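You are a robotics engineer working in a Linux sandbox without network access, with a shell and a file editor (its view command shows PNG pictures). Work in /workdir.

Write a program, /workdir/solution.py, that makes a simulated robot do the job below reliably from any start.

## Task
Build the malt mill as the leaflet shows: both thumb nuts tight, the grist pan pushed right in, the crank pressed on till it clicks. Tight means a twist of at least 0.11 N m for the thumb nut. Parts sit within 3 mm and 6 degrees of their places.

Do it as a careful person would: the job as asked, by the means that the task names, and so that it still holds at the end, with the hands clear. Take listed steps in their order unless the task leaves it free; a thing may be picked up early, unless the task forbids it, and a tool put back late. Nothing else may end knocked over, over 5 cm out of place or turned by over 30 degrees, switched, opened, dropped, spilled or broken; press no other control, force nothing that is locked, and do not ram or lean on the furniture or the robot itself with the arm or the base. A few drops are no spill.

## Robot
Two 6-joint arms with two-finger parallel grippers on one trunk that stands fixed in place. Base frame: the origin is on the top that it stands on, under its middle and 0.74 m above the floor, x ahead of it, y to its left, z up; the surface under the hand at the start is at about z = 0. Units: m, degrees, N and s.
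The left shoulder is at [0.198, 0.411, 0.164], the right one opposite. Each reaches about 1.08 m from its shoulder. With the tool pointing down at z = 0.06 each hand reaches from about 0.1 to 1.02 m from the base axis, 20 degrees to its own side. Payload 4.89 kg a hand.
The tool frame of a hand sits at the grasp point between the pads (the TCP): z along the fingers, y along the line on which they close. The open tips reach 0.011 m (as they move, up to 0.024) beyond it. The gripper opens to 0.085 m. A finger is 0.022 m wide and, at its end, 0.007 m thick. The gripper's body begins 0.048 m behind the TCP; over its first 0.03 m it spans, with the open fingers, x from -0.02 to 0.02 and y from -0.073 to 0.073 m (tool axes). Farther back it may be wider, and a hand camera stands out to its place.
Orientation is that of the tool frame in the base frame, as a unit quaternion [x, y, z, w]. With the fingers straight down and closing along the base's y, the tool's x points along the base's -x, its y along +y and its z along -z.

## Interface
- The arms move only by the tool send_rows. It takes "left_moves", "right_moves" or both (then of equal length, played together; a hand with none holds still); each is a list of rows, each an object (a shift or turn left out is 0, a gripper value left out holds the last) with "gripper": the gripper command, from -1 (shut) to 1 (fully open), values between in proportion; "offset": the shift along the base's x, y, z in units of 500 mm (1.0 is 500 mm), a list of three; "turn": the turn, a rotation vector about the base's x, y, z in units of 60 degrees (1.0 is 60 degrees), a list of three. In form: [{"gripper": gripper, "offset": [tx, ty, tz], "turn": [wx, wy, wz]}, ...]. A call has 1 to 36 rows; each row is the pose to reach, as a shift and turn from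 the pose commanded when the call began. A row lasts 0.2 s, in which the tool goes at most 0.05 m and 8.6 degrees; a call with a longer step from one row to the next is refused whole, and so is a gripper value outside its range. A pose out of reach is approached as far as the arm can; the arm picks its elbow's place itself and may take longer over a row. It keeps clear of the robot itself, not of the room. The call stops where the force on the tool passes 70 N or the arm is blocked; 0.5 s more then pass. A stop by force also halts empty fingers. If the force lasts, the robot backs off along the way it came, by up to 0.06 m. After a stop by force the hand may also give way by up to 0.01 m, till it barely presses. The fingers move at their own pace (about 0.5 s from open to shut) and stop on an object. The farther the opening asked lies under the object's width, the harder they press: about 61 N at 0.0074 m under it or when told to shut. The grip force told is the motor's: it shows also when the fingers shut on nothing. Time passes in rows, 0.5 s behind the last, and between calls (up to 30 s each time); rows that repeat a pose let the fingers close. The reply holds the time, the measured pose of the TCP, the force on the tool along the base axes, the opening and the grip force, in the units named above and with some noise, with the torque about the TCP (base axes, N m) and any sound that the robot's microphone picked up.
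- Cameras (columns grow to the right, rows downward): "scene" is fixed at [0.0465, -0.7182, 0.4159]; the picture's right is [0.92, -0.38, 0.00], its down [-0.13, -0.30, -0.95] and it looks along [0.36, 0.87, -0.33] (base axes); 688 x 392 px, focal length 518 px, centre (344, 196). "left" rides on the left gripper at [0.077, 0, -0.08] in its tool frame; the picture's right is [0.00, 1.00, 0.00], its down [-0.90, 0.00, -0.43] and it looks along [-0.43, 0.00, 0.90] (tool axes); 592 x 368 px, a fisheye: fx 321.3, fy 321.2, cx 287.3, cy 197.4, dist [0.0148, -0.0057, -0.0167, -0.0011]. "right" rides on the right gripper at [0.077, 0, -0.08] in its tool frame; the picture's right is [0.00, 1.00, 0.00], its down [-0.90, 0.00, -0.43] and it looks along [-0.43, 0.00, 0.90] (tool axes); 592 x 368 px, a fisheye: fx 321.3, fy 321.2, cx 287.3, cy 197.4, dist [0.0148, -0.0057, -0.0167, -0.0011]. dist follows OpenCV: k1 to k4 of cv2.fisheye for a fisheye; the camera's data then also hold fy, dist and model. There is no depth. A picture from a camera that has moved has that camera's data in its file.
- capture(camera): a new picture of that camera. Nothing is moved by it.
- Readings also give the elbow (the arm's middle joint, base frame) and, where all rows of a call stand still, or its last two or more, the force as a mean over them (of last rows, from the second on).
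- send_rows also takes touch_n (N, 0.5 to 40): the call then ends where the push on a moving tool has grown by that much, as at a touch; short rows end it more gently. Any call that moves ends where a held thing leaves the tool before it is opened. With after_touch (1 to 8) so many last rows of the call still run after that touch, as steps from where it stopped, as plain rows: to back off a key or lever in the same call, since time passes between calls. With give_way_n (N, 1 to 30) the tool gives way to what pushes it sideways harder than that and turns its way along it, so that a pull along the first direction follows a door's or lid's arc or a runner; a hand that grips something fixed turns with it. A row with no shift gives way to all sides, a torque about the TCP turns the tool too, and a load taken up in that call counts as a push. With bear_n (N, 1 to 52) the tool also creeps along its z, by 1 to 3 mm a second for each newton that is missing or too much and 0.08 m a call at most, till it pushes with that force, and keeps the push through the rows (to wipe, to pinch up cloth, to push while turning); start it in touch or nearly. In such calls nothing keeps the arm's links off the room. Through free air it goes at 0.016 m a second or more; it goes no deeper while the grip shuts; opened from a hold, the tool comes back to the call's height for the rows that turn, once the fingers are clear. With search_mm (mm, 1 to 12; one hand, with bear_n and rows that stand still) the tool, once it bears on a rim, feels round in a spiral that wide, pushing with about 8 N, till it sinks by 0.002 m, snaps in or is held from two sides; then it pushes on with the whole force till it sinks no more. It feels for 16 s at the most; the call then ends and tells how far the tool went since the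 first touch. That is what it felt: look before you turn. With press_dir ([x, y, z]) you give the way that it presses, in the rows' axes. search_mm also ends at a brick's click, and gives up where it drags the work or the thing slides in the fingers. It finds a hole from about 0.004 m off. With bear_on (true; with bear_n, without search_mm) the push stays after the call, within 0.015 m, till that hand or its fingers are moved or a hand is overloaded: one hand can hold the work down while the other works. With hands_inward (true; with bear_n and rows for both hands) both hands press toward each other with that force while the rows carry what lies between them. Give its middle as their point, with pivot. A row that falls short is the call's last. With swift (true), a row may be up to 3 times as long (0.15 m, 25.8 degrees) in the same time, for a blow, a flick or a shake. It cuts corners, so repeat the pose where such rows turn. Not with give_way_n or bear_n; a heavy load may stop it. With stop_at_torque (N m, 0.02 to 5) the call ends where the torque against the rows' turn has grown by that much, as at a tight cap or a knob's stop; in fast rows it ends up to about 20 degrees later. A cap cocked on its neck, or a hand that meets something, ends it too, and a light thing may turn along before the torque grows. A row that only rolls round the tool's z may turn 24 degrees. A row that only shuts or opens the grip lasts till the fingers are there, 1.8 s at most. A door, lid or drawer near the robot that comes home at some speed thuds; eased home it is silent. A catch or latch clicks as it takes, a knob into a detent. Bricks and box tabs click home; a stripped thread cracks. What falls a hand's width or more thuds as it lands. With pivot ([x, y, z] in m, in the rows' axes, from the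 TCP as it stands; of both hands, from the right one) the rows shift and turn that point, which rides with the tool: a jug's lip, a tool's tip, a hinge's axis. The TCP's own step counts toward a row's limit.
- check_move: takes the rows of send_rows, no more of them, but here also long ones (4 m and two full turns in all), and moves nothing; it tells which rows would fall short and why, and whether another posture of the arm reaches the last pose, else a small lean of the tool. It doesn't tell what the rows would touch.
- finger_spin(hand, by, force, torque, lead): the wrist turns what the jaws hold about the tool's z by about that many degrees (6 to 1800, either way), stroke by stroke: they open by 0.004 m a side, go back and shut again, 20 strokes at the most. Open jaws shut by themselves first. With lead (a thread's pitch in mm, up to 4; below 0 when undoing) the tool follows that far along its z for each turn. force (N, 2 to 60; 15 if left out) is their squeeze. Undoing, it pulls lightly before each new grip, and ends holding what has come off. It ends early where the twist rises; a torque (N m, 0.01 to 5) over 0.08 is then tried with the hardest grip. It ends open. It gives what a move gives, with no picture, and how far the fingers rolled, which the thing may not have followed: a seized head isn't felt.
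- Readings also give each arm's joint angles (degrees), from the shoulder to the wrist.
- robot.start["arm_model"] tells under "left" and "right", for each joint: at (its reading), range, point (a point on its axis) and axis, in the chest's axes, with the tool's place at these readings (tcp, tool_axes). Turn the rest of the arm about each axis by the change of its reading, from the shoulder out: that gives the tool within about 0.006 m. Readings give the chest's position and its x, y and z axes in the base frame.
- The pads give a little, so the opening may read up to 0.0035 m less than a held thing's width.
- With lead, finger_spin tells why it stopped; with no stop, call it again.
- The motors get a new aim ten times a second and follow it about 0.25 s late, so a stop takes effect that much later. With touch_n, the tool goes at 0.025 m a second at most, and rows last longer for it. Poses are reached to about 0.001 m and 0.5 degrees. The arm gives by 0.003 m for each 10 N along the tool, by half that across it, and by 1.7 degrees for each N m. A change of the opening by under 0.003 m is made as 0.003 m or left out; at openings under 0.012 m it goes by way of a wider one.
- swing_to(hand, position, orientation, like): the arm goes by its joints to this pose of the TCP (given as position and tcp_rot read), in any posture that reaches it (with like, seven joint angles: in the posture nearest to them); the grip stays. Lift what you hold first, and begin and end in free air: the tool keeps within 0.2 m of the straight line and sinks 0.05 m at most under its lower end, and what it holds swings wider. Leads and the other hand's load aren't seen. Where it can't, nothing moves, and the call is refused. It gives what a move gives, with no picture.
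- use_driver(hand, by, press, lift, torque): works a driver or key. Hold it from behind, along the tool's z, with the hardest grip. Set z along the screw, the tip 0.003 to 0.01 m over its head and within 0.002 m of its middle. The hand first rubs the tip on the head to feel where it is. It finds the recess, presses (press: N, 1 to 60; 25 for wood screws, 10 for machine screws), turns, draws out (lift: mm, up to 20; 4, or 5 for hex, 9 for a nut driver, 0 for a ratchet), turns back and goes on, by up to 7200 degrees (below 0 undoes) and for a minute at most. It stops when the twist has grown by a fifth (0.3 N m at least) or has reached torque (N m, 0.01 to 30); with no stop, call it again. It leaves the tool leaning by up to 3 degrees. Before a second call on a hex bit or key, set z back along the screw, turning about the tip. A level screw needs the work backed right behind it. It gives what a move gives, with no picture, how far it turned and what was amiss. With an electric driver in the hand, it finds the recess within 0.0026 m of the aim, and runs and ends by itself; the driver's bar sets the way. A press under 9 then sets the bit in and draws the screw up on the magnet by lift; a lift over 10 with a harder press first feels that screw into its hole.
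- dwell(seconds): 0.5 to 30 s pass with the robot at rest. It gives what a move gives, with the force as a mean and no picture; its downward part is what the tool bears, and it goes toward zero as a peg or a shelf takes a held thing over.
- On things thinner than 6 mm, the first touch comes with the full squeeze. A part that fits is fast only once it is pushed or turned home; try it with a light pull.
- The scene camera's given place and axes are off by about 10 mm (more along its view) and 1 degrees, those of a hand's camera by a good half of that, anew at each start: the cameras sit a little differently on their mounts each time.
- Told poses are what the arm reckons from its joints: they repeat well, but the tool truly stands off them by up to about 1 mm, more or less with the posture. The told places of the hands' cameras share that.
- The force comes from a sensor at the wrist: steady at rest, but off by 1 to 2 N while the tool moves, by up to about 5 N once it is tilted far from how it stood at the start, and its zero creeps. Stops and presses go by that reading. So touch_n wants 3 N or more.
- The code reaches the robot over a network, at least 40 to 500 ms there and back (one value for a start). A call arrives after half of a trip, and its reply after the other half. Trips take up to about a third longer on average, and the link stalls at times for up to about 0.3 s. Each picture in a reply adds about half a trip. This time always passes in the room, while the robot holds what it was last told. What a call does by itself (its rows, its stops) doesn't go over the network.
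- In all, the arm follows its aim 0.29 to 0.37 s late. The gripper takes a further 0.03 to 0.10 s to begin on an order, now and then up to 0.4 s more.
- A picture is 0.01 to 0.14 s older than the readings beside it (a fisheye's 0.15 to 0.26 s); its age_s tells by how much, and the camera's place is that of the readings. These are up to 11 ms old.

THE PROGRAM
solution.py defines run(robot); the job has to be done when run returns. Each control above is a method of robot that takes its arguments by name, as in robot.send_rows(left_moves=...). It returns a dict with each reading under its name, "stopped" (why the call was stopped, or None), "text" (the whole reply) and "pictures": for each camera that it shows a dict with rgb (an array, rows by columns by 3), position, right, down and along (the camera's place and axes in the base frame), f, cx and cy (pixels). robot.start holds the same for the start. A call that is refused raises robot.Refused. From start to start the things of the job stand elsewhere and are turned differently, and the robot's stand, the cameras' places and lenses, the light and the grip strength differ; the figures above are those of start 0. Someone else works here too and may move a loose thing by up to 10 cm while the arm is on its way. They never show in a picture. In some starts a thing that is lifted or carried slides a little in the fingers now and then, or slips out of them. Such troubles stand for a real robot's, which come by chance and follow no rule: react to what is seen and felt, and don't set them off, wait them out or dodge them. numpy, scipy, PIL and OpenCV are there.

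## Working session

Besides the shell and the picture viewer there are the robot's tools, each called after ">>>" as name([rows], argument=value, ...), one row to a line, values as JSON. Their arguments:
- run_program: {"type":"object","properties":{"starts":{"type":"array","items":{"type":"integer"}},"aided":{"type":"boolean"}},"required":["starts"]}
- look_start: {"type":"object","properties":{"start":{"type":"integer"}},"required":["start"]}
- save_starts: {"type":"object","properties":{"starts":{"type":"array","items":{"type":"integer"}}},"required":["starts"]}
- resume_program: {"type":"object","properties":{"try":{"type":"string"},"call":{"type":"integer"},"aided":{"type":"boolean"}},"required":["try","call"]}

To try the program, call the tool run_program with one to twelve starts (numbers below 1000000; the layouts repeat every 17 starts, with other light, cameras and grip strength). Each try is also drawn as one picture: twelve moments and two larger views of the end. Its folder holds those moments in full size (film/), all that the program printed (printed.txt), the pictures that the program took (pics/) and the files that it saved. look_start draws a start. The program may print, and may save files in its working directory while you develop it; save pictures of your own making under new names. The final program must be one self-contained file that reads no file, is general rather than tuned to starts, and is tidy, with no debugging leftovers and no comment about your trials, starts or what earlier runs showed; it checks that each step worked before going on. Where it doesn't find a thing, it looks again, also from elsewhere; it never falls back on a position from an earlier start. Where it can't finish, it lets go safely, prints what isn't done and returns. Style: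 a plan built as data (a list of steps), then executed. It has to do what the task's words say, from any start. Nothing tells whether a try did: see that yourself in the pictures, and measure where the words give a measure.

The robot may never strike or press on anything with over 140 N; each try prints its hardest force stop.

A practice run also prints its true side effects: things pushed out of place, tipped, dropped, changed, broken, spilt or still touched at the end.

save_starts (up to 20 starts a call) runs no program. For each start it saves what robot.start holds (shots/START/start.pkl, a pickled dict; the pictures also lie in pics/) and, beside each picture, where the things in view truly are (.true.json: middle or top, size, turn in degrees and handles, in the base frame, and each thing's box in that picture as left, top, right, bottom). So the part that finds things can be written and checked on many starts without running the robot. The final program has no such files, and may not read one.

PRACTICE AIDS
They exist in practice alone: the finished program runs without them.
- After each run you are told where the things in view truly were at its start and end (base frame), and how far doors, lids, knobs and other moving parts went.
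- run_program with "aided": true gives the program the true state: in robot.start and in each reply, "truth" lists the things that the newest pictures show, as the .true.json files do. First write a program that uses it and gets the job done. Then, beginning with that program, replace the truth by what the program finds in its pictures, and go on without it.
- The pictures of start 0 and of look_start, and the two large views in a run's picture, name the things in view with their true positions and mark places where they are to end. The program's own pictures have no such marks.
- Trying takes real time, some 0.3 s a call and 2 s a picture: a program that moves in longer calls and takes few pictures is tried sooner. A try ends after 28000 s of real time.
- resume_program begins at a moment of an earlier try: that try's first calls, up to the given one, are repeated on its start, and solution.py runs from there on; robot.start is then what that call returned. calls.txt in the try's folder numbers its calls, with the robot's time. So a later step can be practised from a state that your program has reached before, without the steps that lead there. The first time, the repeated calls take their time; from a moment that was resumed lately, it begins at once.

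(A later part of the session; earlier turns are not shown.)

```bash
cd /workdir && cat src/g_rig.py
```

```text
# ---------------------------------------------------------------- moving the robot

TRAVEL_CLEARANCE = 0.02
PARKINGS = np.array([(bearing, -15, 100, 85, 90, 0) for bearing in (-55, -100, -150, -10)], float)
HEADROOM = 0.115  # over the tallest loose part, wherever that may have been moved
TRAVEL_HEIGHTS = (HEADROOM, 0.155, 0.2, 0.25, 0.32, 0.4)
MAST = Body(mast_shape(), np.eye(4), kind="mast")


@dataclass
class Bench:
    """What is known to stand around the robot. Things not yet found may reach up to the unseen height;
    mounted parts are posed in the mill's frame; the area holds the grid's cells that belong to the table;
    the wall behind the table is given by its normal and its distance."""
    table: float = -0.005
    unseen: float = 0.3
    wall: tuple = (X, 0.7)
    area: np.ndarray = None
    frame: Body = None
    mounted: dict = field(default_factory=dict)
    loose: list = field(default_factory=list)
    fixtures: list = field(default_factory=lambda: [MAST])

    def off_wall(self, points):
        return self.wall[1] - points @ self.wall[0]

    def placed(self, part):
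        return part.at(self.frame.pose @ part.pose)

    def assembly(self):
        return [self.frame, *map(self.placed, self.mounted.values())] if self.frame else []

    def things(self, *without):
        return [body for body in self.assembly() + self.loose + self.fixtures if body not in without]


def other(hand):
    return HANDS[1 - HANDS.index(hand)]


def loaded_hand(gap, load):
    """Spheres that fill the gripper and outline its load, if any, in the tool frame."""
    outline = load.world(load.shape.points[::max(1, len(load.shape.points) // 90)]) if load else np.zeros((0, 3))
    return np.r_[hand_spheres(gap), np.c_[outline, np.zeros(len(outline))]]


def gripper_row(gap):
    return {} if gap is None else {"gripper": float(np.clip(2 * gap / OPEN - 1, -1, 1))}


class Rig:
    """The robot, and ways between its postures that touch nothing on the bench."""

    def __init__(self, robot, bench):
        self.robot, self.bench, self.state = robot, bench, dict(robot.start)
        self.arms = {hand: Arm(hand, robot.start) for hand in HANDS}
        self.mounts = {hand: Mount(CAMERA.copy()) for hand in HANDS}
        self.camera_offsets = {hand: [] for hand in HANDS}
        self.held = {hand: None for hand in HANDS}
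        self.heard = ""
        plate = Shape([box((-101, 101), (-96, 96), (-20, 0))], step=50)
        self.plates = [Body(plate, shift(arm.base * [1, 1, 0])) for arm in self.arms.values()]
        self.scene_camera = np.r_[robot.start["pictures"]["scene"]["position"], 0.05]
        self.random = np.random.default_rng(0)

    # -------- readings

    def tool(self, hand):
        pose = shift(self.state[f"{hand}_position"])
        pose[:3, :3] = Rotation.from_quat(self.state[f"{hand}_tcp_rot"]).as_matrix()
        return pose

    def joints(self, hand):
        return np.delete(self.state[f"{hand}_joint angles"], 2)

    def gap(self, hand):
        return float(np.clip(self.state[f"{hand}_finger_gap"], 0, OPEN))

    def force(self, hand):
        return np.array(self.state[f"{hand}_contact_force"])

    # -------- room

    def robot_spheres(self, hand, joints=None):
        centres, radii, tool = self.arms[hand].spheres(self.joints(hand) if joints is None else joints)
        gripper = hand_spheres(self.gap(hand))
        spheres = np.r_[np.c_[centres[0], radii], np.c_[apply(tool[0], gripper[:, :3]), gripper[:, 3]]]
        load = self.held[hand] if joints is None else None
        return spheres if load is None else np.r_[spheres, [[*apply(tool[0], load.middle), load.radius]]]

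    def rise(self, poses, gap=0.0, load=None, height=HEADROOM):
        """How far tool poses have to go up for the gripper and a load to be that high over the table."""
        spheres = loaded_hand(gap, load)
        lowest = (poses[..., 2, :3] @ spheres[:, :3].T - spheres[:, 3]).min(-1) + poses[..., 2, 3]
        return np.maximum(0, self.bench.table + height - lowest)

    def clearance(self, hand, joints, gap=None, load=None, things=None, beside=(None,), fine=1, least=-1.0):
        """The distance (0.05 at most) of the arm, and of a load given in the tool frame, from all else.

        The other arm may stand in the best of the postures beside. The fingers' and the load's distance counts
        fine times over. Postures of NaN, and those that come to the least or less, are given as -1.
        The robot keeps a margin from itself, as if its jaws were open."""
        joints = np.atleast_2d(joints)
        result = np.full(len(joints), -1.0)
        rows = np.flatnonzero(~np.isnan(joints).any(1))
        if not len(rows):
            return result
        links, link_radii, tools = self.arms[hand].spheres(joints[rows])
        carried = np.r_[loaded_hand(self.gap(hand) if gap is None else gap, load), OPEN_JAWS]
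        centres = np.concatenate([links, np.einsum("nij,kj->nki", tools[:, :3, :3], carried[:, :3]) + tools[:, None, :3, 3]], 1)
        radii = np.r_[link_radii + 0.003, carried[:, 3]]
        index = np.arange(len(radii))
        times = np.where(radii < 0.009, fine, 1)
        bonus = np.select([index < FOOT, index < SHOULDER], [1, 0.015])  # these only turn on the spot
        bonus[-len(OPEN_JAWS):] = 1
        coarse = (radii > 0.015) | (index % 4 == 0)

        def from_room(centres):
            floor = self.bench.table + self.bench.unseen * (index >= ELBOW)
            return ((np.minimum(centres[..., 2] - floor, self.bench.off_wall(centres)) - radii + bonus) * times).min(1)

        def from_body(body):
            return lambda centres: ((body.clearance(centres, np.broadcast_to(radii, centres.shape[:2])) + bonus) * times).min(1)

        def from_itself(centres):
            gaps = []
            for own, limb in ((index < UPPER, coarse & (index >= WRIST)),
                              ((index >= UPPER) & (index < WRIST - 2), coarse & (index >= len(link_radii)))):
                between_them = np.linalg.norm(centres[:, limb, None] - centres[:, None, own], axis=3)
                gaps.append((between_them - radii[own] - radii[limb, None]).min((1, 2)))
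            return np.min(gaps, 0) - 0.014

        def from_other_arm(centres):
            best = np.full(len(centres), -1.0)
            for posture in beside:
                tight = best < 0.05
                far = self.robot_spheres(other(hand), posture)
                far = np.r_[far[(far[:, 3] > 0.015) | (np.arange(len(far)) % 4 == 0)], [self.scene_camera]]
                gaps = (cdist(centres[tight][:, coarse].reshape(-1, 3), far[:, :3]) - far[:, 3]).min(1, initial=1)
                gaps = (gaps.reshape(-1, coarse.sum()) - radii[coarse] - 0.018).min(1, initial=1)
                best[tight] = np.maximum(best[tight], gaps)
            return best

        bodies = (self.bench.things() if things is None else things) + self.plates
        free = np.full(len(rows), 0.05)
        for test in [from_room, *map(from_body, bodies), from_itself, from_other_arm]:
            free = np.minimum(free, test(centres))
            keep = free > least
            rows, centres, free = rows[keep], centres[keep], free[keep]
            if not len(rows):
                break
        result[rows] = free
        return result

    def route(self, hand, start, goal, gap, load):
        """Postures that lead from start to goal clear of everything, no higher than need be; or None."""
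        arm = self.arms[hand]
        ends = arm.tool([start, goal])
        slack = self.clearance(hand, [start, goal], gap, load) - 0.002
        if slack[1] < -0.005:
            return None

        def through(stops):
            if np.isnan(stops).any():
                return None
            way = np.vstack([np.linspace(a, b, int(abs(b - a).max() / 1.5) + 2) for a, b in zip(stops, stops[1:])])
            tools = arm.tool(way)
            need = np.minimum(TRAVEL_CLEARANCE, np.min(
                [slack[k] + 0.15 * np.linalg.norm(tools[:, :3, 3] - ends[k, :3, 3], axis=1) for k in (0, 1)], 0))
            return way if all((self.clearance(hand, way[part], gap, load, least=need.min()) >= need[part]).all()
                              for part in (slice(0, None, 8), slice(None))) else None

        def raised(joints, pose, height):
            rise = self.rise(pose, gap, load, height)
            return arm.solve(shift(0, 0, rise) @ pose)[0] if rise > 5 * MM else joints

        plumb = np.linalg.norm(ends[0, :2, 3] - ends[1, :2, 3]) < 0.02 and apart(*ends)[1] < 15
        for height in (-1.0,) * int(plumb) + TRAVEL_HEIGHTS:
            way = through([start, raised(start, ends[0], height), raised(goal, ends[1], height), goal])
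            if way is not None:
                return way
        for attempt in range(240):
            stops = [start]
            for k in (0, 1):
                aside = shift(self.random.normal(0, 0.04, 3) * [1, 1, 0] + Z * self.random.uniform(0.03, 0.2))
                stops.append(arm.solve(aside @ ends[k])[0])
            if attempt % 3:
                lift, bend = self.random.uniform(-25, 15), self.random.uniform(70, 115)
                middle = (np.array(start) + goal) / 2
                stops.insert(2, np.array([middle[0] + self.random.normal(0, 20), lift, bend, lift + bend, 90, middle[5]]))
            way = through(stops + [goal])
            if way is not None:
                return way
        return None

    # -------- controls

    def call(self, control, **arguments):
        try:
            reply = getattr(self.robot, control)(**arguments)
        except self.robot.Refused as refusal:
            raise Setback(f"{control} was refused: {refusal}")
        self.state.update(reply)
        self.heard += str(reply.get("heard") or "")
        if "left the tool" in str(reply.get("stopped")):
            raise Slip("a part slipped out of the fingers")
        return reply

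    def send(self, hand, poses, gap=None, **options):
        twists = [between(self.tool(hand), pose) for pose in poses]
        rows = [{"offset": (twist[:3] / 0.5).tolist(), "turn": (np.degrees(twist[3:]) / 60).tolist(), **gripper_row(gap)}
                for twist in twists]
        return self.call("send_rows", **{f"{hand}_moves": rows}, **options)

    def grip(self, hand, gap):
        self.call("send_rows", **{f"{hand}_moves": [gripper_row(gap)]})

    def follow(self, hand, poses, gap=None, **options):
        """Moves through free air; where anything stops the hand, it goes a few steps back, and that is a setback.

        The arm ignores steps of under a millimetre and lags behind long ones, so the last row is made short."""
        poses = list(poses)
        before = poses[-2] if len(poses) > 1 else self.tool(hand)
        last = apart(before, poses[-1])[0]
        if last > 5 * MM:
            poses.insert(-1, nudge(poses[-1], between(poses[-1], before) * 2.8 * MM / last))
        while poses:
            here = self.tool(hand)
            count = 1
            while count < min(len(poses), 36) and apart(here, poses[count])[1] < 160:
                count += 1
            batch, poses = poses[:count], poses[count:]
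            reply = self.send(hand, batch, gap, **options)
            distance, angle = apart(self.tool(hand), batch[-1])
            lag = 1 if "out of reach" in reply["text"] else 5
            if reply["stopped"] or distance > 2.5 * MM * lag or angle > 1.2 * lag:
                passed = np.linalg.norm((np.array(batch) - self.tool(hand)) * [0.2, 0.2, 0.2, 1], axis=(1, 2)).argmin()
                back = [here, *batch][passed::-1]
                self.send(hand, [*straight(self.tool(hand), back[0], 0.02, 5), *back[1:5]])
                raise Setback(f"the {hand} arm " + ("met something" if reply["stopped"] else "fell short"))

    def line(self, hand, pose, gap=None, step=0.012, **options):
        self.follow(hand, straight(self.tool(hand), pose, step, 5), gap, **options)

    def feel(self, hand, pose, force):
        """Goes slowly toward a pose, till the push has grown by the force; tells whether it met something."""
        distance = apart(self.tool(hand), pose)[0]
        return bool(self.send(hand, straight(self.tool(hand), pose, max(2.5 * MM, distance / 35)), touch_n=force)["stopped"])

    def press(self, hand, direction, force, **options):
        return self.send(hand, [self.tool(hand)] * 4, bear_n=force, press_dir=list(direction), **options)

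    def ease(self, hand, idle):
        """Gives way till the force on the tool is about the idle one again."""
        for _ in range(6):
            push = self.force(hand) - idle
            if np.linalg.norm(push) < 4:
                return
            self.send(hand, [shift(unit(push) * max(1.2 * MM, 0.17 * MM * np.linalg.norm(push))) @ self.tool(hand)])

    def travel(self, hand, goal, gap=None, **options):
        """Goes to a posture, round whatever stands in the way."""
        start, load = self.joints(hand), self.held[hand]
        way = self.route(hand, start, goal, self.gap(hand) if gap is None else gap, load)
        if way is None:
            raise NoWay(f"no free way for the {hand} arm")
        tools = self.arms[hand].tool(way)
        stride = 0.04 if load is None else 0.022
        pace = [max(distance / stride, angle / 7.5) for distance, angle in map(apart, tools, tools[1:])]
        pace = np.r_[0, np.cumsum(np.maximum(pace, abs(np.diff(way, axis=0)).max(1) / 12) + 1e-9)]
        marks = np.linspace(0, pace[-1], int(pace[-1]) + 2)
        marks = np.sort(np.r_[marks[1:], 0.35 * marks[1], pace[-1] - 0.35 * marks[1]])
        self.follow(hand, self.arms[hand].tool(np.array([np.interp(marks, pace, q) for q in way.T]).T), gap, **options)

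    def parked(self, hand):
        return abs(PARKINGS - self.joints(hand)).max(1).min() < 3

    def park(self, hand):
        for parking in PARKINGS:
            with suppress(NoWay):
                if not self.parked(hand):
                    self.travel(hand, parking)

    def make_way(self, hand, poses):
        """Parks the other arm where it leaves this hand room for all the tool poses."""
        joints = self.arms[hand].solve(poses)
        room = np.array([self.clearance(hand, joints, things=[], beside=[parking]).min() for parking in PARKINGS])
        there = abs(PARKINGS - self.joints(other(hand))).max(1) < 3
        best = np.argmax(room + 0.004 * there - 0.001 * np.arange(len(room)))
        if not there[best]:
            try:
                self.travel(other(hand), PARKINGS[best])
            except NoWay:
                self.park(hand)
                self.travel(other(hand), PARKINGS[best])

    def reach(self, hand, pose, gap=None, **options):
        goal = self.arms[hand].solve(pose)[0]
        if np.isnan(goal).any():
            raise NoWay(f"the {hand} arm doesn't reach there")
        self.travel(hand, goal, gap, **options)

    def capture(self, hand):
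        picture = self.call("capture", camera=hand)["pictures"][hand]
        mount = self.mounts[hand]
        view = View(picture, mount)
        tool = view.told @ inv(CAMERA)
        self.camera_offsets[hand].append((view.told[:3, 3] - self.tool(hand)[:3, 3]) @ tool[:3, :3])
        mount.told[:3, 3] = np.median(self.camera_offsets[hand], 0)
        own = self.robot_spheres(hand, self.joints(hand))
        view.cover(np.r_[own[own[:, 3] > 0.005], self.robot_spheres(other(hand))])
        view.blockers = [(Body(finger_pads(self.gap(hand)), view.tool), 0.3 * MM)]
        return view

    def loads(self):
        return [load.at(self.tool(hand) @ load.pose) for hand, load in self.held.items() if load]
```

```bash
cd /workdir && cat src/j_planning.py
```

```text
# ---------------------------------------------------------------- choosing what to do

MOST_TILT = 62
EASY_STEP, EASY_TRANSFER = 4.5, 9.0
LIFT, SKIM = 0.03, 0.003
SWING = np.array([(bearing, *PARKINGS[0, 1:]) for bearing in range(-150, 21, 5)])
STILL, BACK_OFF, RETREAT = np.eye(4), shift(0, 0, -APPROACH), shift(0, 0, -0.035)
BACKSTOPS = np.array([turn(Y, -lean) @ turn(X, side) @ turn(Z, spin) @ DOWN @ shift(0, 0, -tip_reach(0))
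                      for lean in (20, 32, 45) for side in (0, -25, 25) for spin in (0, 180)])


def at_seat(step, scale):
    return Body(SHAPES[step.kind], shift(np.array(step.seat) * MM * scale), scale, step.kind)


@dataclass
class Transfer:
    """A way to take a part and put it down: the hand, the grasp, and the part's pose before and after.
    With no step, the part is put down on the table."""
    hand: str
    grasp: Grasp
    part: Body
    source: np.ndarray
    target: np.ndarray
    cost: float
    step: Step = None


class Planner:
    """Rates grasps and places. Its tables of costs run over hands, a part's grasps and the part's poses."""

    def __init__(self, rig, bench):
        self.rig, self.bench = rig, bench
        self.failed = []

    def room(self, hand, tools, gap, things, beside=PARKINGS):
        """What it costs to stand at each of the tool poses: more where the hand has failed, infinite where it can't."""
        joints = self.rig.arms[hand].solve(tools)
        joints[tilt(tools) > MOST_TILT] = np.nan
        free = self.rig.clearance(hand, joints, gap, things=things, beside=beside, fine=4, least=0.002)
        costs = (tilt(tools) / 30) ** 2 + 0.01 / (abs(free) + 0.004) + (joints[:, 5] / 170) ** 8
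        for failed_hand, pose in self.failed:
            off = (tools - pose) ** 2
            near = np.exp(-off[:, :3, 3].sum(1) / 0.08 ** 2) * (failed_hand == hand)
            costs += near * (0.4 + 1.2 * np.exp(-off[:, :3, :3].sum((1, 2)) / 0.6))
        return np.where(free > 0, costs, np.inf)

    def rate(self, part, poses, ways, gap_for, things, allowed=True):
        """The costs of holding a part at the poses. The tool must also get through each of the ways, which are
        pairs of a move in the base's axes and a move in its own."""
        grasps = grasps_of(part.kind, part.scale)
        tools = np.array(poses)[None] @ np.array([grasp.tool for grasp in grasps])[:, None]
        widths = np.array([grasp.width for grasp in grasps])[:, None]
        costs = np.where(allowed, np.zeros((len(HANDS), *tools.shape[:2])), np.inf)
        for (hand, cost), width in itertools.product(zip(HANDS, costs), np.unique(widths)):
            for k, (outer, inner) in enumerate([(STILL, STILL), *ways]):
                live = np.isfinite(cost) & (widths == width)
                if live.any():
                    cost[live] += self.room(hand, outer @ tools[live] @ inner, gap_for(width), things) * (0.4 / len(ways) if k else 1)
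        return costs

    def taking(self, part, poses, lift=LIFT, without=()):
        return self.rate(part, poses, [(STILL, BACK_OFF), (shift(0, 0, lift), STILL)], opening, self.bench.things(part, *without))

    def entry(self, step):
        return self.bench.frame.pose[:3, :3] @ step.entry * MM * self.bench.frame.scale

    def targets(self, step):
        seat = shift(0, 0, step.drop * MM) @ self.bench.placed(at_seat(step, self.bench.frame.scale)).pose
        return [seat @ way for way in step.turns or SYMMETRIES[step.kind]]

    def seating(self, step, part, without=()):
        entry, grasps = shift(self.entry(step)), grasps_of(part.kind, part.scale)
        ways = [(STILL, RETREAT), (entry, STILL), (shift(0, 0, step.lift * MM) @ entry, STILL)]
        if step.action == "screw":
            ways += [(STILL, turn(Z, angle)) for angle in (-60, 60, 110)]
        costs = self.rate(part, self.targets(step), ways, letting_go, self.bench.things(part, *without),
                          [[grasp.mounts] for grasp in grasps])
        if step.action == "press":
            for h, g, t in np.argwhere(np.isfinite(costs)):
                tool = self.targets(step)[t] @ grasps[g].tool
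                costs[h, g, t] += 0.3 * self.backstop(HANDS[h], tool, [part, *without])[0]
        return costs

    def backstop(self, hand, tool, without=()):
        """The cost and the pose for the other hand to back the frame with its shut fingers, opposite the crank."""
        frame = self.bench.frame
        poses = frame.pose @ shift(np.array([-0.068, -0.0151, 0.078]) * frame.scale - 0.016 * X) @ BACKSTOPS
        costs = self.room(other(hand), poses, 0.0, self.bench.things(*without), self.rig.arms[hand].solve(tool))
        return costs.min(), poses[costs.argmin()]

    def cheapest(self, part, sources, take, targets, put, step=None):
        """The cheapest transfer by two tables of costs, or None."""
        grasps = grasps_of(part.kind, part.scale)
        total = take.min(2) + put.min(2) + [grasp.cost for grasp in grasps]
        h, g = np.unravel_index(total.argmin(), total.shape)
        if np.isfinite(total[h, g]):
            return Transfer(HANDS[h], grasps[g], part, sources[take[h, g].argmin()], targets[put[h, g].argmin()], total[h, g], step)
        return None

    def direct(self, step, part, without=()):
        sources = [part.pose @ symmetry for symmetry in SYMMETRIES[part.kind]]
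        return self.cheapest(part, sources, self.taking(part, sources, step.lift * MM, without),
                             self.targets(step), self.seating(step, part, without), step)

    def free_spots(self, part, away_from):
        """A few roomy spots of the table near a part, well away from the given places."""
        bench = self.bench
        margin = cv2.distanceTransform(np.pad(bench.area, 1).astype(np.uint8), cv2.DIST_L2, 3)[1:-1, 1:-1] * CELL
        spots = np.insert(GRID[::8, ::8][margin[::8, ::8] > part.radius + 0.08], 2, bench.table, 1)
        room = np.min([body.clearance(spots + 0.01 * Z, np.full(len(spots), part.radius + 0.03))
                       for body in bench.things(part) + self.rig.plates], 0)
        feet = cdist(spots[:, :2], [arm.base[:2] for arm in self.rig.arms.values()] + [(0, 0)]).min(1)
        cost = np.linalg.norm(spots - part.middle, axis=1) - 5 * room - 2 * np.minimum(feet, 0.3)
        cost[(room < -0.015) | (cdist(spots, np.reshape(away_from, (-1, 3))).min(1, initial=1) < 0.2 + part.radius)] = np.inf
        for _ in range(5):
            if np.isfinite(cost.min()):
                spot = spots[cost.argmin()]
                cost[np.linalg.norm(spots - spot, axis=1) < 0.1] = np.inf
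                yield spot

    def set_aside(self, part, onward=None, away_from=()):
        """The transfer of a part to a free spot, in the pose from which it is best taken on to a place with the
        onward costs; where none serves for that yet, in one that is fewer flips from it."""
        sources = [part.pose @ symmetry for symmetry in SYMMETRIES[part.kind]]
        take, best = self.taking(part, sources), None
        extra = np.array([grasp.cost for grasp in grasps_of(part.kind, part.scale)])
        for spot in self.free_spots(part, away_from) if np.isfinite(take).any() else ():
            for rest in RESTS:
                if rest.kind != part.kind or rest.support or (best and best.cost < 50 and rest.flips):
                    continue
                for yaw in np.arange(0, rest.period, 30 + 15 * rest.flips):
                    targets = [rest.body(spot, yaw, part.scale).pose @ symmetry for symmetry in SYMMETRIES[part.kind]]
                    there = self.taking(part, targets)
                    transfer = self.cheapest(part, sources, take, targets, there)
                    if transfer:
                        further = 0 if onward is None else (there.min(2) + onward.min(2) + extra).min()
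                        transfer.cost += min(further, 50) + 10 * rest.flips * (further > 50 or onward is None)
                        best = transfer if best is None or transfer.cost < best.cost else best
            if best and best.cost < 2 * EASY_TRANSFER:
                break
        return best

    def resting_place(self, hand, held):
        """A pose on a free spot of the table in which a hand can put down what it holds."""
        part = held.at(self.rig.tool(hand) @ held.pose)
        poses = np.array([rest.body(spot, yaw, part.scale).pose @ symmetry
                          for spot in self.free_spots(part, ()) for rest in RESTS if rest.kind == part.kind and not rest.support
                          for yaw in range(0, 360, 45) for symmetry in SYMMETRIES[part.kind]]).reshape(-1, 4, 4)
        tools = poses @ inv(held.pose)
        costs = sum(self.room(hand, way, opening(self.rig.gap(hand)), self.bench.things())
                    for way in (tools, tools @ RETREAT, shift(0, 0, LIFT) @ tools)) + 9 * (1 - poses[:, 2, 2])
        if not np.isfinite(costs).any():
            raise Setback(f"there is no place to put the {part.kind} down")
        return poses[costs.argmin()]

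    def choose(self, step, part):
        """The next transfer for a step: of the part to its seat, of a thing out of the way, or of the part to a
        spot where it can be taken better."""
        direct = self.direct(step, part)
        if direct and (direct.cost < EASY_TRANSFER or not step.lift):
            return direct
        places = [self.targets(step)[0][:3, 3], part.middle]
        neighbours = sorted((cdist([body.middle], places).min() - body.radius, k) for k, body in enumerate(self.bench.loose))
        neighbours = [self.bench.loose[k] for gap, k in neighbours if gap < 0.12 and self.bench.loose[k] is not part][:4]
        for neighbour in neighbours if direct is None else ():
            aside = self.direct(step, part, [neighbour]) and self.set_aside(neighbour, away_from=places)
            if aside:
                return aside
        onward = self.seating(step, part)
        relay = self.set_aside(part, onward) if np.isfinite(onward).any() else None
        if relay and (direct is None or relay.cost < direct.cost):
            return relay
        for transfer in itertools.chain([direct], (self.set_aside(body, away_from=places) for body in neighbours)):
            if transfer:
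                return transfer
        raise Setback(f"no grasp fits the {part.kind}")

    # -------- where the frame should stand

    def strain(self, frame, most=np.inf):
        """The cost of the most awkward step with the frame standing there; it stops counting at the most.
        It is high where the mill would keep a shoulder from swinging round."""
        worst, fixtures = 0.0, [replace(body, margin=0.006) for body in self.bench.fixtures]
        built = replace(self.bench, frame=frame, mounted={step.name: at_seat(step, frame.scale) for step in PLAN})
        swept = np.vstack([self.rig.robot_spheres(hand, joints)[FOOT:UPPER] for hand in HANDS for joints in SWING])
        if min(body.clearance(swept[:, :3], swept[:, 3]).min() for body in built.assembly()) < 0.018:
            worst = 3 * EASY_STEP
        for k, step in reversed(list(enumerate(PLAN))):
            if worst >= most:
                break
            mounted = {before.name: at_seat(before, frame.scale) for before in PLAN[:k] if before.final}
            planner = Planner(self.rig, replace(self.bench, frame=frame, mounted=mounted, loose=[], fixtures=fixtures))
            costs = planner.seating(step, at_seat(step, frame.scale))
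            tools = np.array([grasp.tool for grasp in grasps_of(step.kind, frame.scale)])
            for rest in RESTS:
                if rest.kind == step.kind and not rest.flips and not rest.rare:
                    worst = max(worst, costs[:, tilt(rest.body((0, 0, 0), 0, 1.0).pose @ tools) < MOST_TILT].min())
        return worst

    def slides(self):
        """Poses that the frame could slide to, the handiest first, each with the loose parts in its way."""
        bench, frame = self.bench, self.bench.frame
        feet = [cv2.convexHull((circle(2, 0, 80)[:, :2] + arm.base[:2] / MM).astype(np.float32)) for arm in self.rig.arms.values()]
        outlines = [footprint(body) for body in bench.loose + bench.fixtures] + feet

        def crowding(pose):
            outline = footprint(replace(frame, pose=pose, scale=1.15 * frame.scale))
            return np.array([cv2.intersectConvexConvex(outline, neighbour)[0] for neighbour in outlines])

        crowded, found = crowding(frame.pose), []
        for x, y, yaw in itertools.product(np.arange(-6, 7) * 0.025, np.arange(-6, 7) * 0.025, range(-90, 91, 15)):
            pose = nudge(frame.pose, np.array([x, y, 0, 0, 0, np.radians(yaw)]))
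            hit = crowding(pose) > 0
            if not hit[len(bench.loose):].any() and pose[0, 3] > 0.1 and bench.off_wall(pose[:3, 3]) > 0.14:
                hit |= (np.array([crowding(way) for way in straight(frame.pose, pose, 0.02, 10)]) > crowded + 1).any(0)
                if not hit[len(bench.loose):].any():
                    found.append((np.hypot(x, y) + 0.0012 * abs(yaw) + 0.06 * hit.sum(), pose, list(itertools.compress(bench.loose, hit))))
        return [option[1:] for option in sorted(found, key=lambda option: option[0])]

    def frame_move(self):
        """The next transfer that brings the frame to where every step has room; None if it stands well."""
        frame, best = self.bench.frame, None
        least = self.strain(frame)
        sources = [frame.pose @ symmetry for symmetry in SYMMETRIES["frame"]]
        for count, (pose, blockers) in enumerate(self.slides() if least > EASY_STEP else ()):
            strain = self.strain(frame.at(pose), least - 0.5)
            if strain < least - 0.5:
                targets = [pose @ symmetry for symmetry in SYMMETRIES["frame"]]
                take, put = (self.taking(frame, poses, SKIM, blockers) for poses in (sources, targets))
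                transfers = [self.cheapest(frame, [sources[k]], take[..., [k]], [targets[k]], put[..., [k]]) for k in (0, 1)]
                transfer = min(filter(None, transfers), key=lambda option: option.cost, default=None)
                if transfer and blockers:
                    transfer = self.set_aside(blockers[0], away_from=[frame.middle, pose[:3, 3]])
                if transfer:
                    best, least = transfer, strain
            if least <= EASY_STEP or count > (40 if least < 2 * EASY_STEP else 500):
                break
        return best
```

```bash
cd /workdir && cat src/k_job.py
```

```text
# ---------------------------------------------------------------- the job

TRIES = 16
SEATED = 2.5 * MM
NUT_TORQUE, NUT_PITCH = 0.16, 1.0


class Job:
    def __init__(self, robot):
        self.bench = Bench()
        self.rig = Rig(robot, self.bench)
        self.lookout, self.planner = Lookout(self.rig), Planner(self.rig, self.bench)
        self.likeness = None  # the held part in the tool frame, as it best fitted the first view of it there

    def persist(self, name, attempt):
        """Repeats an attempt till it says that it is done; tells whether it came to that."""
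        self.planner.failed, self.lookout.doubted, setback = [], set(), None
        for _ in range(TRIES):
            try:
                note("==", name, checkpoint(self, name, setback))
                if setback:
                    self.recover(setback)
                    setback = None
                if attempt():
                    return True
            except Setback as trouble:
                print(f"{name}: {trouble}")
                note("SETBACK", trouble)
                setback = trouble
        return False

    def recover(self, setback):
        """Gets the hands clear and empty, and finds again what was lost."""
        for hand in HANDS:
            if self.rig.held[hand]:
                self.put_down_anywhere(hand)
            self.get_clear(hand)
        if isinstance(setback, Doubt) and setback.part is self.bench.frame:
            self.lookout.find_frame()
        elif isinstance(setback, Doubt):
            self.lookout.inspect(setback.part)
        elif isinstance(setback, Lost):
            self.lookout.look_for(setback.kind, setback.place)

    def get_clear(self, hand):
        """Draws a hand that stands close to something straight back or up, whichever leaves more room."""
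        rig, here = self.rig, self.rig.tool(hand)
        if rig.clearance(hand, rig.joints(hand))[0] < 0.01:
            ways = [straight(here, pose) for pose in (here @ RETREAT, shift(0, 0, LIFT) @ here)]
            rig.line(hand, max(ways, key=lambda way: rig.clearance(hand, rig.arms[hand].solve(way)).sum())[-1], touch_n=10)

    def finish(self):
        for hand in HANDS:
            try:
                if self.rig.held[hand]:
                    self.put_down_anywhere(hand)
                self.get_clear(hand)
                self.rig.park(hand)
            except Setback as trouble:
                print(f"The {hand} arm stays where it is: {trouble}")

    # -------- what an attempt does

    def survey(self):
        self.lookout.survey()
        return True

    def place_frame(self):
        frame, transfer = self.bench.frame, self.planner.frame_move()
        if transfer and transfer.part is not frame:
            self.lookout.inspect(transfer.part)
            transfer = self.planner.frame_move()
        if transfer:
            self.move(transfer)
        return transfer is None

    def advance(self, step):
        """Makes the next transfer that a step needs; tells whether the step is done."""
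        bench, planner = self.bench, self.planner
        parts = [part for part in bench.loose if part.kind == step.kind]
        if not parts:
            raise Lost(f"no {step.kind} is in sight", step.kind, bench.frame.middle)
        if len(parts) > 1:
            parts.sort(key=lambda part: -1 if self.lookout.on_frame(part) else getattr(planner.direct(step, part), "cost", np.inf))
        self.lookout.inspect(parts[0])
        transfer = planner.choose(step, parts[0])
        if transfer.part is not parts[0]:
            self.lookout.inspect(transfer.part)
            transfer = planner.choose(step, parts[0])
        self.move(transfer)
        return transfer.step is not None

    def move(self, transfer):
        step, hand = transfer.step, transfer.hand
        note("transfer", transfer.part.kind, hand, step and step.name, transfer.cost, "tilt", tilt(transfer.source @ transfer.grasp.tool), tilt(transfer.target @ transfer.grasp.tool))
        try:
            if transfer.part is self.bench.frame:
                self.slide_frame(transfer)
            elif step:
                self.take(transfer, step.lift * MM)
                self.mount(transfer)
            else:
                self.take(transfer, LIFT)
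                self.put_down(hand, transfer.target)
        except Slip as slip:
            self.rig.held[hand] = None
            raise Lost(str(slip), transfer.part.kind, self.rig.tool(hand)[:3, 3])
        except Setback:
            self.planner.failed.append((hand, (transfer.target if self.rig.held[hand] else transfer.source) @ transfer.grasp.tool))
            raise

    # -------- taking and putting down

    def come_down(self, hand, pose, gap=None):
        """Brings the hand to a low pose, after a look from above whether all around is as it was."""
        rig = self.rig
        rig.make_way(hand, [pose])
        rise = rig.rise(pose, load=rig.held[hand])
        if rise < 0.01:
            return rig.reach(hand, pose, gap)
        with suppress(NoWay):
            rig.reach(hand, shift(0, 0, rise) @ pose, gap)
            self.lookout.review([rig.capture(hand)])
        return rig.reach(hand, pose, gap, touch_n=9)

    def grasp(self, transfer):
        """Closes the hand on a part after a last look at it, and gives the part as it sits in the tool's frame."""
        rig, hand, part, grasp = self.rig, transfer.hand, transfer.part, transfer.grasp
        others, seen = self.bench.things(part), part.at(transfer.source)
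        goal = seen.pose @ grasp.tool
        rig.make_way(hand, [goal, goal @ BACK_OFF, transfer.target @ grasp.tool])
        self.come_down(hand, goal @ BACK_OFF, opening(grasp.width))
        view = rig.capture(hand)
        self.lookout.review([view])
        seen = fit(seen, [view], flat_play(seen, 3, 0 if part.kind == "thumb nut" and seen.pose[2, 2] > 0.9 else 3), others)
        note("seen", show(inv(transfer.source) @ seen.pose), support(seen, [view], others), fill(seen, [view]))
        if support(seen, [view], others) < 0.7 * least_support(part.kind):
            raise Setback(f"the {part.kind} doesn't lie as it did")
        goal = seen.pose @ grasp.tool
        rig.follow(hand, [*straight(rig.tool(hand), goal @ RETREAT), *straight(goal @ RETREAT, goal, 0.005)], touch_n=7)
        rig.grip(hand, 0)
        if abs(rig.gap(hand) - grasp.width) > min(3.5 * MM, 0.7 * grasp.width):
            rig.grip(hand, opening(grasp.width))
            rig.line(hand, rig.tool(hand) @ BACK_OFF)
            raise Setback(f"the fingers didn't close on the {part.kind} as they should")
        view = rig.capture(hand)
        seen = refine(seen, [view], flat_play(seen, 1, 2), others)
        note("held", show(grasp.tool @ inv(view.tool) @ seen.pose), support(seen, [view], others), "gap", rig.gap(hand) * 1e3, grasp.width * 1e3)
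        self.likeness = seen.at(inv(view.tool) @ fit_in_fingers(seen, view).pose)
        return seen.at(inv(view.tool) @ seen.pose)

    def take(self, transfer, lift):
        rig, hand = self.rig, transfer.hand
        rig.held[hand] = self.grasp(transfer)
        self.bench.loose.remove(transfer.part)
        if lift:
            rig.line(hand, shift(0, 0, lift) @ rig.tool(hand), step=0.008, touch_n=25)

    def let_go(self, hand, gap=None):
        """Opens the hand and draws it back; gives the part where it was let go."""
        rig = self.rig
        part, rig.held[hand] = rig.held[hand].at(rig.tool(hand) @ rig.held[hand].pose), None
        rig.grip(hand, gap or letting_go(rig.gap(hand)))
        rig.line(hand, rig.tool(hand) @ RETREAT, step=0.008)
        return part

    def put_down(self, hand, target):
        rig = self.rig
        self.come_down(hand, shift(0, 0, LIFT) @ target @ inv(rig.held[hand].pose))
        self.watch_load(hand, rig.capture(hand))
        goal, idle = target @ inv(rig.held[hand].pose), rig.force(hand)
        rig.line(hand, shift(0, 0, 0.012) @ goal)
        rig.feel(hand, shift(0, 0, -0.003) @ goal, 3)
        rig.ease(hand, idle)
        part = self.let_go(hand, opening(rig.gap(hand)))
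        self.bench.loose.append(part.at(shift(0, 0, target[2, 3] - part.pose[2, 3]) @ part.pose))

    def put_down_anywhere(self, hand):
        rig, part = self.rig, self.rig.held[hand]
        try:
            self.put_down(hand, self.planner.resting_place(hand, part))
        except Slip:
            rig.held[hand] = None

    def slide_frame(self, transfer):
        """Drags the frame over the table; the hand bears only a part of its weight."""
        rig, hand, frame = self.rig, transfer.hand, self.bench.frame
        held = self.grasp(transfer)
        try:
            rig.send(hand, [shift(0, 0, SKIM) @ rig.tool(hand)])
            goal = transfer.target @ inv(held.pose)
            goal[2, 3] = rig.tool(hand)[2, 3]
            rig.line(hand, goal, step=0.005, touch_n=40)
        finally:
            frame.pose = self.lookout.on_table(rig.tool(hand) @ held.pose @ inv(transfer.source) @ frame.pose)
            rig.grip(hand, opening(transfer.grasp.width))
            rig.line(hand, rig.tool(hand) @ BACK_OFF)
            self.lookout.find_frame()

    def watch_load(self, hand, view):
        """Follows a part that has slid in the fingers."""
        held, before = self.rig.held[hand], self.likeness.at(view.tool @ self.likeness.pose)
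        still, slid = refine(before, [view], play(view.tool, (0.2, 0.2, 0.2), (0.3, 0.3, 0.3))), fit_in_fingers(before, view)
        change = inv(view.tool) @ slid.pose @ inv(self.likeness.pose)
        note("load", show(change), support(still, [view]), support(slid, [view]), "SLID" * int(support(slid, [view]) > 1.55 * support(still, [view])))
        if support(slid, [view]) > 1.55 * support(still, [view]):
            held.pose, self.likeness.pose = change @ held.pose, change @ self.likeness.pose

    # -------- mounting

    def mount(self, transfer):
        """Brings the held part to its entry, lets the step's action put it home, and checks that it is there."""
        rig, bench, step, hand = self.rig, self.bench, transfer.step, transfer.hand
        seated = at_seat(step, bench.frame.scale)
        turned = seated.pose.copy()
        turned[:3, :3] = bench.frame.pose[:3, :3].T @ transfer.target[:3, :3]

        def home():
            """The tool's pose with the part in its seat, after a new look at the part and the frame."""
            view = rig.capture(hand)
            self.watch_load(hand, view)
            self.lookout.track_frame([view], rig.loads())
            return bench.frame.pose @ turned @ inv(rig.held[hand].pose)

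        entry = shift(self.planner.entry(step))
        if step.lift:
            self.come_down(hand, shift(0, 0, step.lift * MM) @ entry @ bench.frame.pose @ turned @ inv(rig.held[hand].pose))
            rig.line(hand, shift(0, 0, 0.006) @ entry @ home(), step=0.008, touch_n=9)
        getattr(self, step.action)(step, hand, home)
        self.check(step, hand, seated)

    def short_of(self, hand, goal, direction):
        note("off", (self.bench.frame.pose[:3, :3].T @ (self.rig.tool(hand) - goal)[:3, 3] * 1e3).round(2))
        return (goal - self.rig.tool(hand))[:3, 3] @ direction

    def lead_in(self, step, hand, home, enough, push=10):
        """Feels the part in from its entry till it is short of its seat by no more than enough; gives the goal
        and the idle force. Where it stands on a rim, the hand searches for the hole, or backs off and looks again."""
        rig = self.rig
        for _ in range(3):
            goal, entry = home(), self.planner.entry(step)
            rig.line(hand, shift(entry) @ goal)
            idle, inward = rig.force(hand), -unit(entry)
            rig.feel(hand, shift(0.004 * inward) @ goal, 5)
            if self.short_of(hand, goal, inward) > enough:
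                rig.press(hand, inward, push, search_mm=3)
            if self.short_of(hand, goal, inward) <= enough:
                return goal, idle
            rig.ease(hand, idle)
            rig.line(hand, shift(entry - 0.006 * inward) @ goal, step=0.005)
        raise Setback("it doesn't go in")

    def insert(self, step, hand, home):
        _, idle = self.lead_in(step, hand, home, SEATED + step.drop * MM)
        self.rig.ease(hand, idle)
        self.let_go(hand)

    def screw(self, step, hand, home):
        rig = self.rig
        goal, idle = self.lead_in(step, hand, home, 8.5 * MM, 6)
        rig.press(hand, -Z, 6, search_mm=2)
        rig.ease(hand, idle)
        nut, rig.held[hand] = rig.held[hand], None
        for _ in range(12):
            reply = rig.call("finger_spin", hand=hand, by=360, force=15, torque=NUT_TORQUE, lead=NUT_PITCH)
            if reply["stopped"]:
                break
        short = self.short_of(hand, goal, -Z)
        rig.line(hand, rig.tool(hand) @ RETREAT, step=0.008)
        if "torque" not in str(reply["stopped"]):
            self.bench.loose.append(nut.at(shift(0, 0, 0.005) @ goal @ nut.pose))
            raise Setback(f"the nut didn't come tight: {reply['stopped'] or 'it keeps turning'}")

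    def press(self, step, hand, home):
        """Presses the crank on till it clicks, while the other hand backs the frame."""
        rig, helper = self.rig, other(hand)
        inward, goal = -unit(self.planner.entry(step)), home()
        cost, backstop = self.planner.backstop(hand, goal)
        if not np.isfinite(cost):
            raise Setback("the other hand can't back the frame")
        rig.reach(helper, shift(0.012 * inward) @ backstop, 0.0)
        try:
            rig.feel(helper, shift(-0.016 * inward) @ backstop, 4)
            rig.heard = ""
            goal, idle = self.lead_in(step, hand, home, 8 * MM, 8)
            for force in (8, 14, 20, 27, 35, 43, 52):
                if "snap" not in rig.heard and "click" not in rig.heard:
                    rig.press(hand, inward, force)
            self.short_of(hand, goal, inward)
            rig.ease(hand, idle)
            if "snap" not in rig.heard and "click" not in rig.heard:
                rig.line(hand, shift(self.planner.entry(step) - 0.006 * inward) @ goal, step=0.005)
                raise Setback("the crank didn't click")
        finally:
            rig.line(helper, shift(0.025 * inward) @ rig.tool(helper))
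        self.let_go(hand, 0.02)
        rig.call("dwell", seconds=4)

    def slide(self, step, hand, home):
        """Slides the pan in just above the frame's base, as far as it goes, and sets it down."""
        rig, goal, entry = self.rig, home(), self.planner.entry(step)
        inward, raised = self.bench.frame.pose[:3, 1], shift(0, 0, entry[2])
        rig.line(hand, shift(entry) @ goal)
        idle = rig.force(hand)
        for force in (4, 8):
            rig.feel(hand, shift(0.005 * step.final * inward) @ raised @ goal, force)
            if self.short_of(hand, goal, inward) < SEATED:
                break
        else:
            rig.line(hand, shift(entry) @ goal, step=0.008)
            if not step.lift:
                self.bench.loose.append(self.let_go(hand))
            raise Setback("the pan doesn't go in")
        rig.ease(hand, idle)
        rig.feel(hand, shift(0, 0, -2 * entry[2]) @ rig.tool(hand), 3)
        rig.ease(hand, idle)
        self.let_go(hand)

    def check(self, step, hand, seated):
        """Looks whether the part sits in its place, from more sides if that is in doubt. One that doesn't is left
        to be taken again, unless it was felt to come fast."""
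        bench, lookout = self.bench, self.lookout
        views = [self.rig.capture(hand)]
        for more in ((), (0.2, 0.2)):
            views += lookout.look_round(bench.placed(seated).middle, more, 35, subjects=bench.assembly())
            lookout.track_frame(views, [bench.placed(seated)])
            seen, share = lookout.seated(bench.placed(seated), views)
            astray = np.linalg.norm(seen.middle - bench.placed(seated).middle) > SEATED
            if share > least_support(step.kind) and not astray:
                break
        note("checked", "ASTRAY" * int(astray), "WEAK" * int(share < least_support(step.kind)))
        if share < 0.6 * least_support(step.kind) and not step.fast:
            raise Lost(f"the {step.kind} isn't in its place", step.kind, seen.middle)
        if step.fast or step.final and not astray:
            bench.mounted[step.name] = seated
        else:
            bench.loose.append(seen)
            if step.final:
                raise Setback(f"the {step.kind} sits off its place")


def run(robot):
    job = Job(robot)
    tasks = [("finding the parts", job.survey), ("making room round the frame", job.place_frame)]
    tasks += [(step.name, partial(job.advance, step)) for step in PLAN]
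    undone = list(itertools.dropwhile(lambda task: job.persist(*task), tasks))
    job.finish()
    print("Not done: " + ", ".join(name for name, _ in undone) if undone else "The malt mill is built.")
```

```bash
cd /workdir && cat selfmodel.py dev.sh dev_run.py build.sh && cat plan_study.py && ls runs
```

```text
import sys,re;sys.path.insert(0,'/workdir')
from off import *
from collections import Counter
B=[];why=Counter()
for run in('019_start0','019_start1','016_start0'):
    D=pickle.load(open(f'runs/{run}/probe.pkl','rb'))
    class R: start=D['start']
    rig=Rig(R,Bench())
    for o in D['out']:
        m=re.search(r'row (\d+): (.*?); short by ([\d.]+) m',o['text'])
        if not m: why['ok']+=1;continue
        k=int(m[1])-1;P=o['poses']
        if k<(11 if run[2]=='9' else 2): why['early '+m[2]]+=1;continue
        why[m[2]]+=1
        T=shift(unit(P[k-1][:3,3]-P[k][:3,3])*float(m[3]))@P[k]
        B.append(dict(T=T,hand=o['hand'],why=m[2],state=o['state'],run=run))
if __name__=='__main__':
    print(why)
    rows=[]
    for b in B:
        T=b['T']
        if 'body' not in b['why'] or abs(T[1,3])<.2: continue
        c=np.array([.06,.42*np.sign(T[1,3])])
        S=hand_spheres(.085);W=apply(T,S[:,:3]);r=np.linalg.norm(W[:,:2]-c,axis=1)-S[:,3]
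        r[W[:,2]-S[:,3]>.11]=1;k=r.argmin();rows.append((r[k],W[k,2],*S[k],heading(W[k,:2]-c)*np.sign(T[1,3]),b['state'][b['hand']+'_finger_gap']))
    rows=np.array(rows);im=np.full((700,1400,3),255,np.uint8)
    for r in rows:
        col=(255,0,0) if r[5]<.005 else (0,160,0) if r[5]<.01 else (0,0,255)
        cv2.circle(im,(int((r[0]-.04)*7000),int(680-r[1]*5000)),3,col,-1)
        cv2.circle(im,(700+int((r[0]-.04)*7000),int(350-r[6]*1.9)),3,col,-1)
    for x in range(40,140,10):
        for o in(0,700): cv2.line(im,(o+(x-40)*7,0),(o+(x-40)*7,700),(200,200,200));cv2.putText(im,str(x),(o+(x-40)*7,695),0,.4,(0,0,0))
    for z in range(0,140,20): cv2.putText(im,str(z),(0,680-z*5),0,.4,(0,0,0))
    wr('/tmp/o.png',im)
#!/bin/bash
# dev.sh ['python lines, e.g. RESUME=("012_start4",5);UNTIL="crank"']
cd /workdir; echo "$1" > /tmp/dev_opts.py; ./build.sh dev_log.py dev_run.py /tmp/dev_opts.py
_run,_init,_persist=run,Job.__init__,Job.persist
RESUME=None;UNTIL=None
def _new(self,robot):
    if RESUME:
        D=pickle.load(open(f'/workdir/runs/{RESUME[0]}/log.pkl','rb'));st=dict(D['start']);st.update({k:v for k,v in robot.start.items() if k!='pictures'});robot.start=st
    _init(self,robot);_wrap(self);JOBS.append(self)
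    if RESUME:
        c=D['check'][RESUME[1]];restore(self.bench,self.rig,c);self.skip=c['name'];self.pending=c['setback'];NCALL[0]=c['call'];self.rig.call('dwell',seconds=.5)
def _pers(self,name,attempt):
    if getattr(self,'skip',name)!=name: return True
    self.__dict__.pop('skip',None);p=self.__dict__.pop('pending',None)
    if name==UNTIL: return False
    if p:
        todo=[Lost(*p[1:]) if p[0]=='Lost' else Setback(p[1])]
        def again():
            if todo: raise todo.pop()
            return attempt()
        return _persist(self,name,again)
    return _persist(self,name,attempt)
Job.__init__,Job.persist=_new,_pers
def run(robot):
    try: _run(robot)
    except Exception: print(traceback.format_exc()[-1500:])
    _save(robot)
#!/bin/bash
# usage: build.sh [extra dev files...]   |   build.sh --final
cd /workdir
if [ "$1" = "--final" ]; then cat src/*.py | grep -v '^\s*note(' > solution.py; else cat src/*.py "$@" > solution.py; fi
python3 -m py_compile solution.py
exec(open('/workdir/off.py').read())
def bench_of(i,S):
    B=truth_bodies(json.load(open(f'/workdir/layouts/{i}.json')));bench=Bench(unseen=0.)
    bench.frame=[b for b in B if b.kind=='frame'][0];bench.table=bench.frame.pose[2,3];L=[b for b in B if b.kind=='leaflet'];bench.fixtures=L+[MAST]
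    bench.wall=(X,L[0].pose[0,3]+.24);bench.loose=[b for b in B if b.kind not in('leaflet','frame')]
    R=[b for b in bench.loose if 'roller' in b.kind];bench.fixtures.append(Body(CRADLE,shift((R[1].pose[:3,3]-R[0].pose[:3,3])/2)@R[0].pose,bench.frame.scale,'cradle'))
    g=GRID;bench.area=(g[...,0]<bench.wall[1])&(g[...,0]>-.1)&(abs(g[...,1])<.75)
    return bench
if __name__=='__main__':
  for i in map(int,sys.argv[1:]):
    S=pickle.load(open(f'/workdir/shots/{i}/start.pkl','rb'))
    class R: start=S
    bench=bench_of(i,S);rig=Rig(R,bench);P=Planner(rig,bench);t=time.time()
    s0=P.strain(bench.frame);mv=P.frame_move();out=[f'{i}: strain {s0:.1f}']
    while mv and mv.part.kind!='frame': out.append(f'({mv.part.kind} aside)');mv.part.pose=mv.target;mv=P.frame_move()
    if mv:
        new=mv.target@inv(mv.source)@bench.frame.pose;d=between(bench.frame.pose,new);bench.frame.pose=new;out.append(f'MOVE {(d[:2]*1e3).round()} {np.degrees(d[5]):.0f} c{mv.cost:.1f} -> {P.strain(bench.frame):.1f}')
    out.append(f'[{time.time()-t:.0f}s]')
    for step in PLAN:
        for n in range(5):
            parts=[b for b in bench.loose if b.kind==step.kind]
            if not parts: out.append('none');break
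            opts=[P.direct(step,p) for p in parts] if len(parts)>1 else [None]
            part=parts[int(np.argmin([o.cost if o else 99 for o in opts]))]
            try: tr=P.choose(step,part)
            except Setback as e: out.append('FAIL '+step.kind);bench.mounted[step.name]=at_seat(step,bench.frame.scale);break
            if tr.step:
                out.append(f'{tr.hand[0]}{tr.cost:.1f}')
                if step.final: bench.loose.remove(part);bench.mounted[step.name]=at_seat(step,bench.frame.scale)
                else: part.pose=tr.target
                break
            out.append(f'({tr.part.kind} aside {tr.hand[0]}{tr.cost:.1f})');tr.part.pose=tr.target
    print(' '.join(out),f'[{time.time()-t:.0f}s]',flush=True)
002_start4
003_start4
005_start4
006_start22
006_start27
006_start32
006_start4
006_start7
006_start9
007_start22
007_start4
008_start4
009_start15
009_start21
009_start32
009_start4
010_start15
011_start3
012_start14
012_start3
012_start7
012_start9
013_start0
013_start3
013_start4
013_start7
014_start0
014_start3
014_start7
015_start0
016_start0
017_start0
018_start0
019_start0
019_start1
```

```bash
cd /workdir && cat > sm2.py <<'EOF'
from selfmodel import *
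from scipy.optimize import least_squares
D=[b for b in B if 'body' in b['why'] and abs(b['T'][1,3])>.2]
print(len(B),len(D),Counter(b['why'] for b in B),Counter((b['run'],round(b['state'][b['hand']+'_finger_gap'],2)) for b in D))
T=np.array([b['T'] for b in D]);C=np.c_[np.full(len(T),.06),.42*np.sign(T[:,1,3])]
def dist(p,K):
    z0=p[0];S=p[1:].reshape(K,4);S=np.r_[S,S*[1,-1,1,1]]
    W=np.einsum('nij,kj->nki',T[:,:3,:3],S[:,:3])+T[:,None,:3,3]
    dz=np.maximum(z0-W[...,2],0)
    return (np.sqrt(((W[...,:2]-C[:,None])**2).sum(-1)+dz**2)-S[:,3]).min(1)
rng=np.random.default_rng(0)
for K in(2,3,4,5,6):
    best=None
    for t in range(25):
        p=np.r_[.06,np.c_[rng.normal(0.01,.03,K),abs(rng.normal(0,.03,K)),rng.uniform(-.14,.01,K),rng.uniform(.08,.12,K)].ravel()]
        r=least_squares(dist,p,args=(K,),loss='soft_l1',f_scale=.002,max_nfev=80)
        if best is None or r.cost<best.cost: best=r
    print(K,np.percentile(best.fun*1e3,[2,10,25,50,75,90,98]).round(1),(best.x[0]*1e3).round(),(best.x[1:].reshape(K,4)*1e3).round().tolist())
EOF
timeout 500 python3 sm2.py
```

```text
452 385 Counter({"the arm would meet the robot's body": 410, 'the arm would meet the other arm': 42}) Counter({('019_start1', 0.07): 162, ('019_start0', 0.03): 87, ('019_start0', 0.07): 83, ('016_start0', 0.04): 28, ('016_start0', 0.02): 25})
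2 [-29.5 -12.6  -6.    0.2   5.3  13.8  31.4] 72.0 [[0.0, 32.0, -4.0, 123.0], [27.0, 0.0, -131.0, 182.0]]
3 [-32.1 -11.5  -6.1   0.    5.2  10.9  28. ] 70.0 [[-163.0, 89.0, -136.0, 41.0], [38.0, 32.0, -115.0, 155.0], [0.0, 32.0, 1.0, 119.0]]
4 [-32.1 -11.5  -6.   -0.    5.3  10.9  28. ] 70.0 [[-162.0, 87.0, -133.0, 41.0], [38.0, 32.0, -115.0, 155.0], [0.0, 32.0, 1.0, 119.0], [-18.0, 25.0, -99.0, 81.0]]
5 [-21.9 -11.7  -5.8   0.1   4.7   9.9  30.1] 70.0 [[132.0, -57.0, -73.0, 60.0], [9.0, 60.0, -42.0, 115.0], [21.0, 13.0, -101.0, 99.0], [-135.0, 48.0, -153.0, 60.0], [-0.0, 30.0, 4.0, 118.0]]
6 [-21.7 -11.1  -5.4   0.1   4.9  10.9  33.6] 73.0 [[1.0, 12.0, -2.0, 114.0], [135.0, 58.0, -68.0, 56.0], [26.0, 104.0, -59.0, 81.0], [-37.0, 6.0, -30.0, 83.0], [-137.0, 55.0, -135.0, 56.0], [-0.0, 32.0, -2.0, 122.0]]
```

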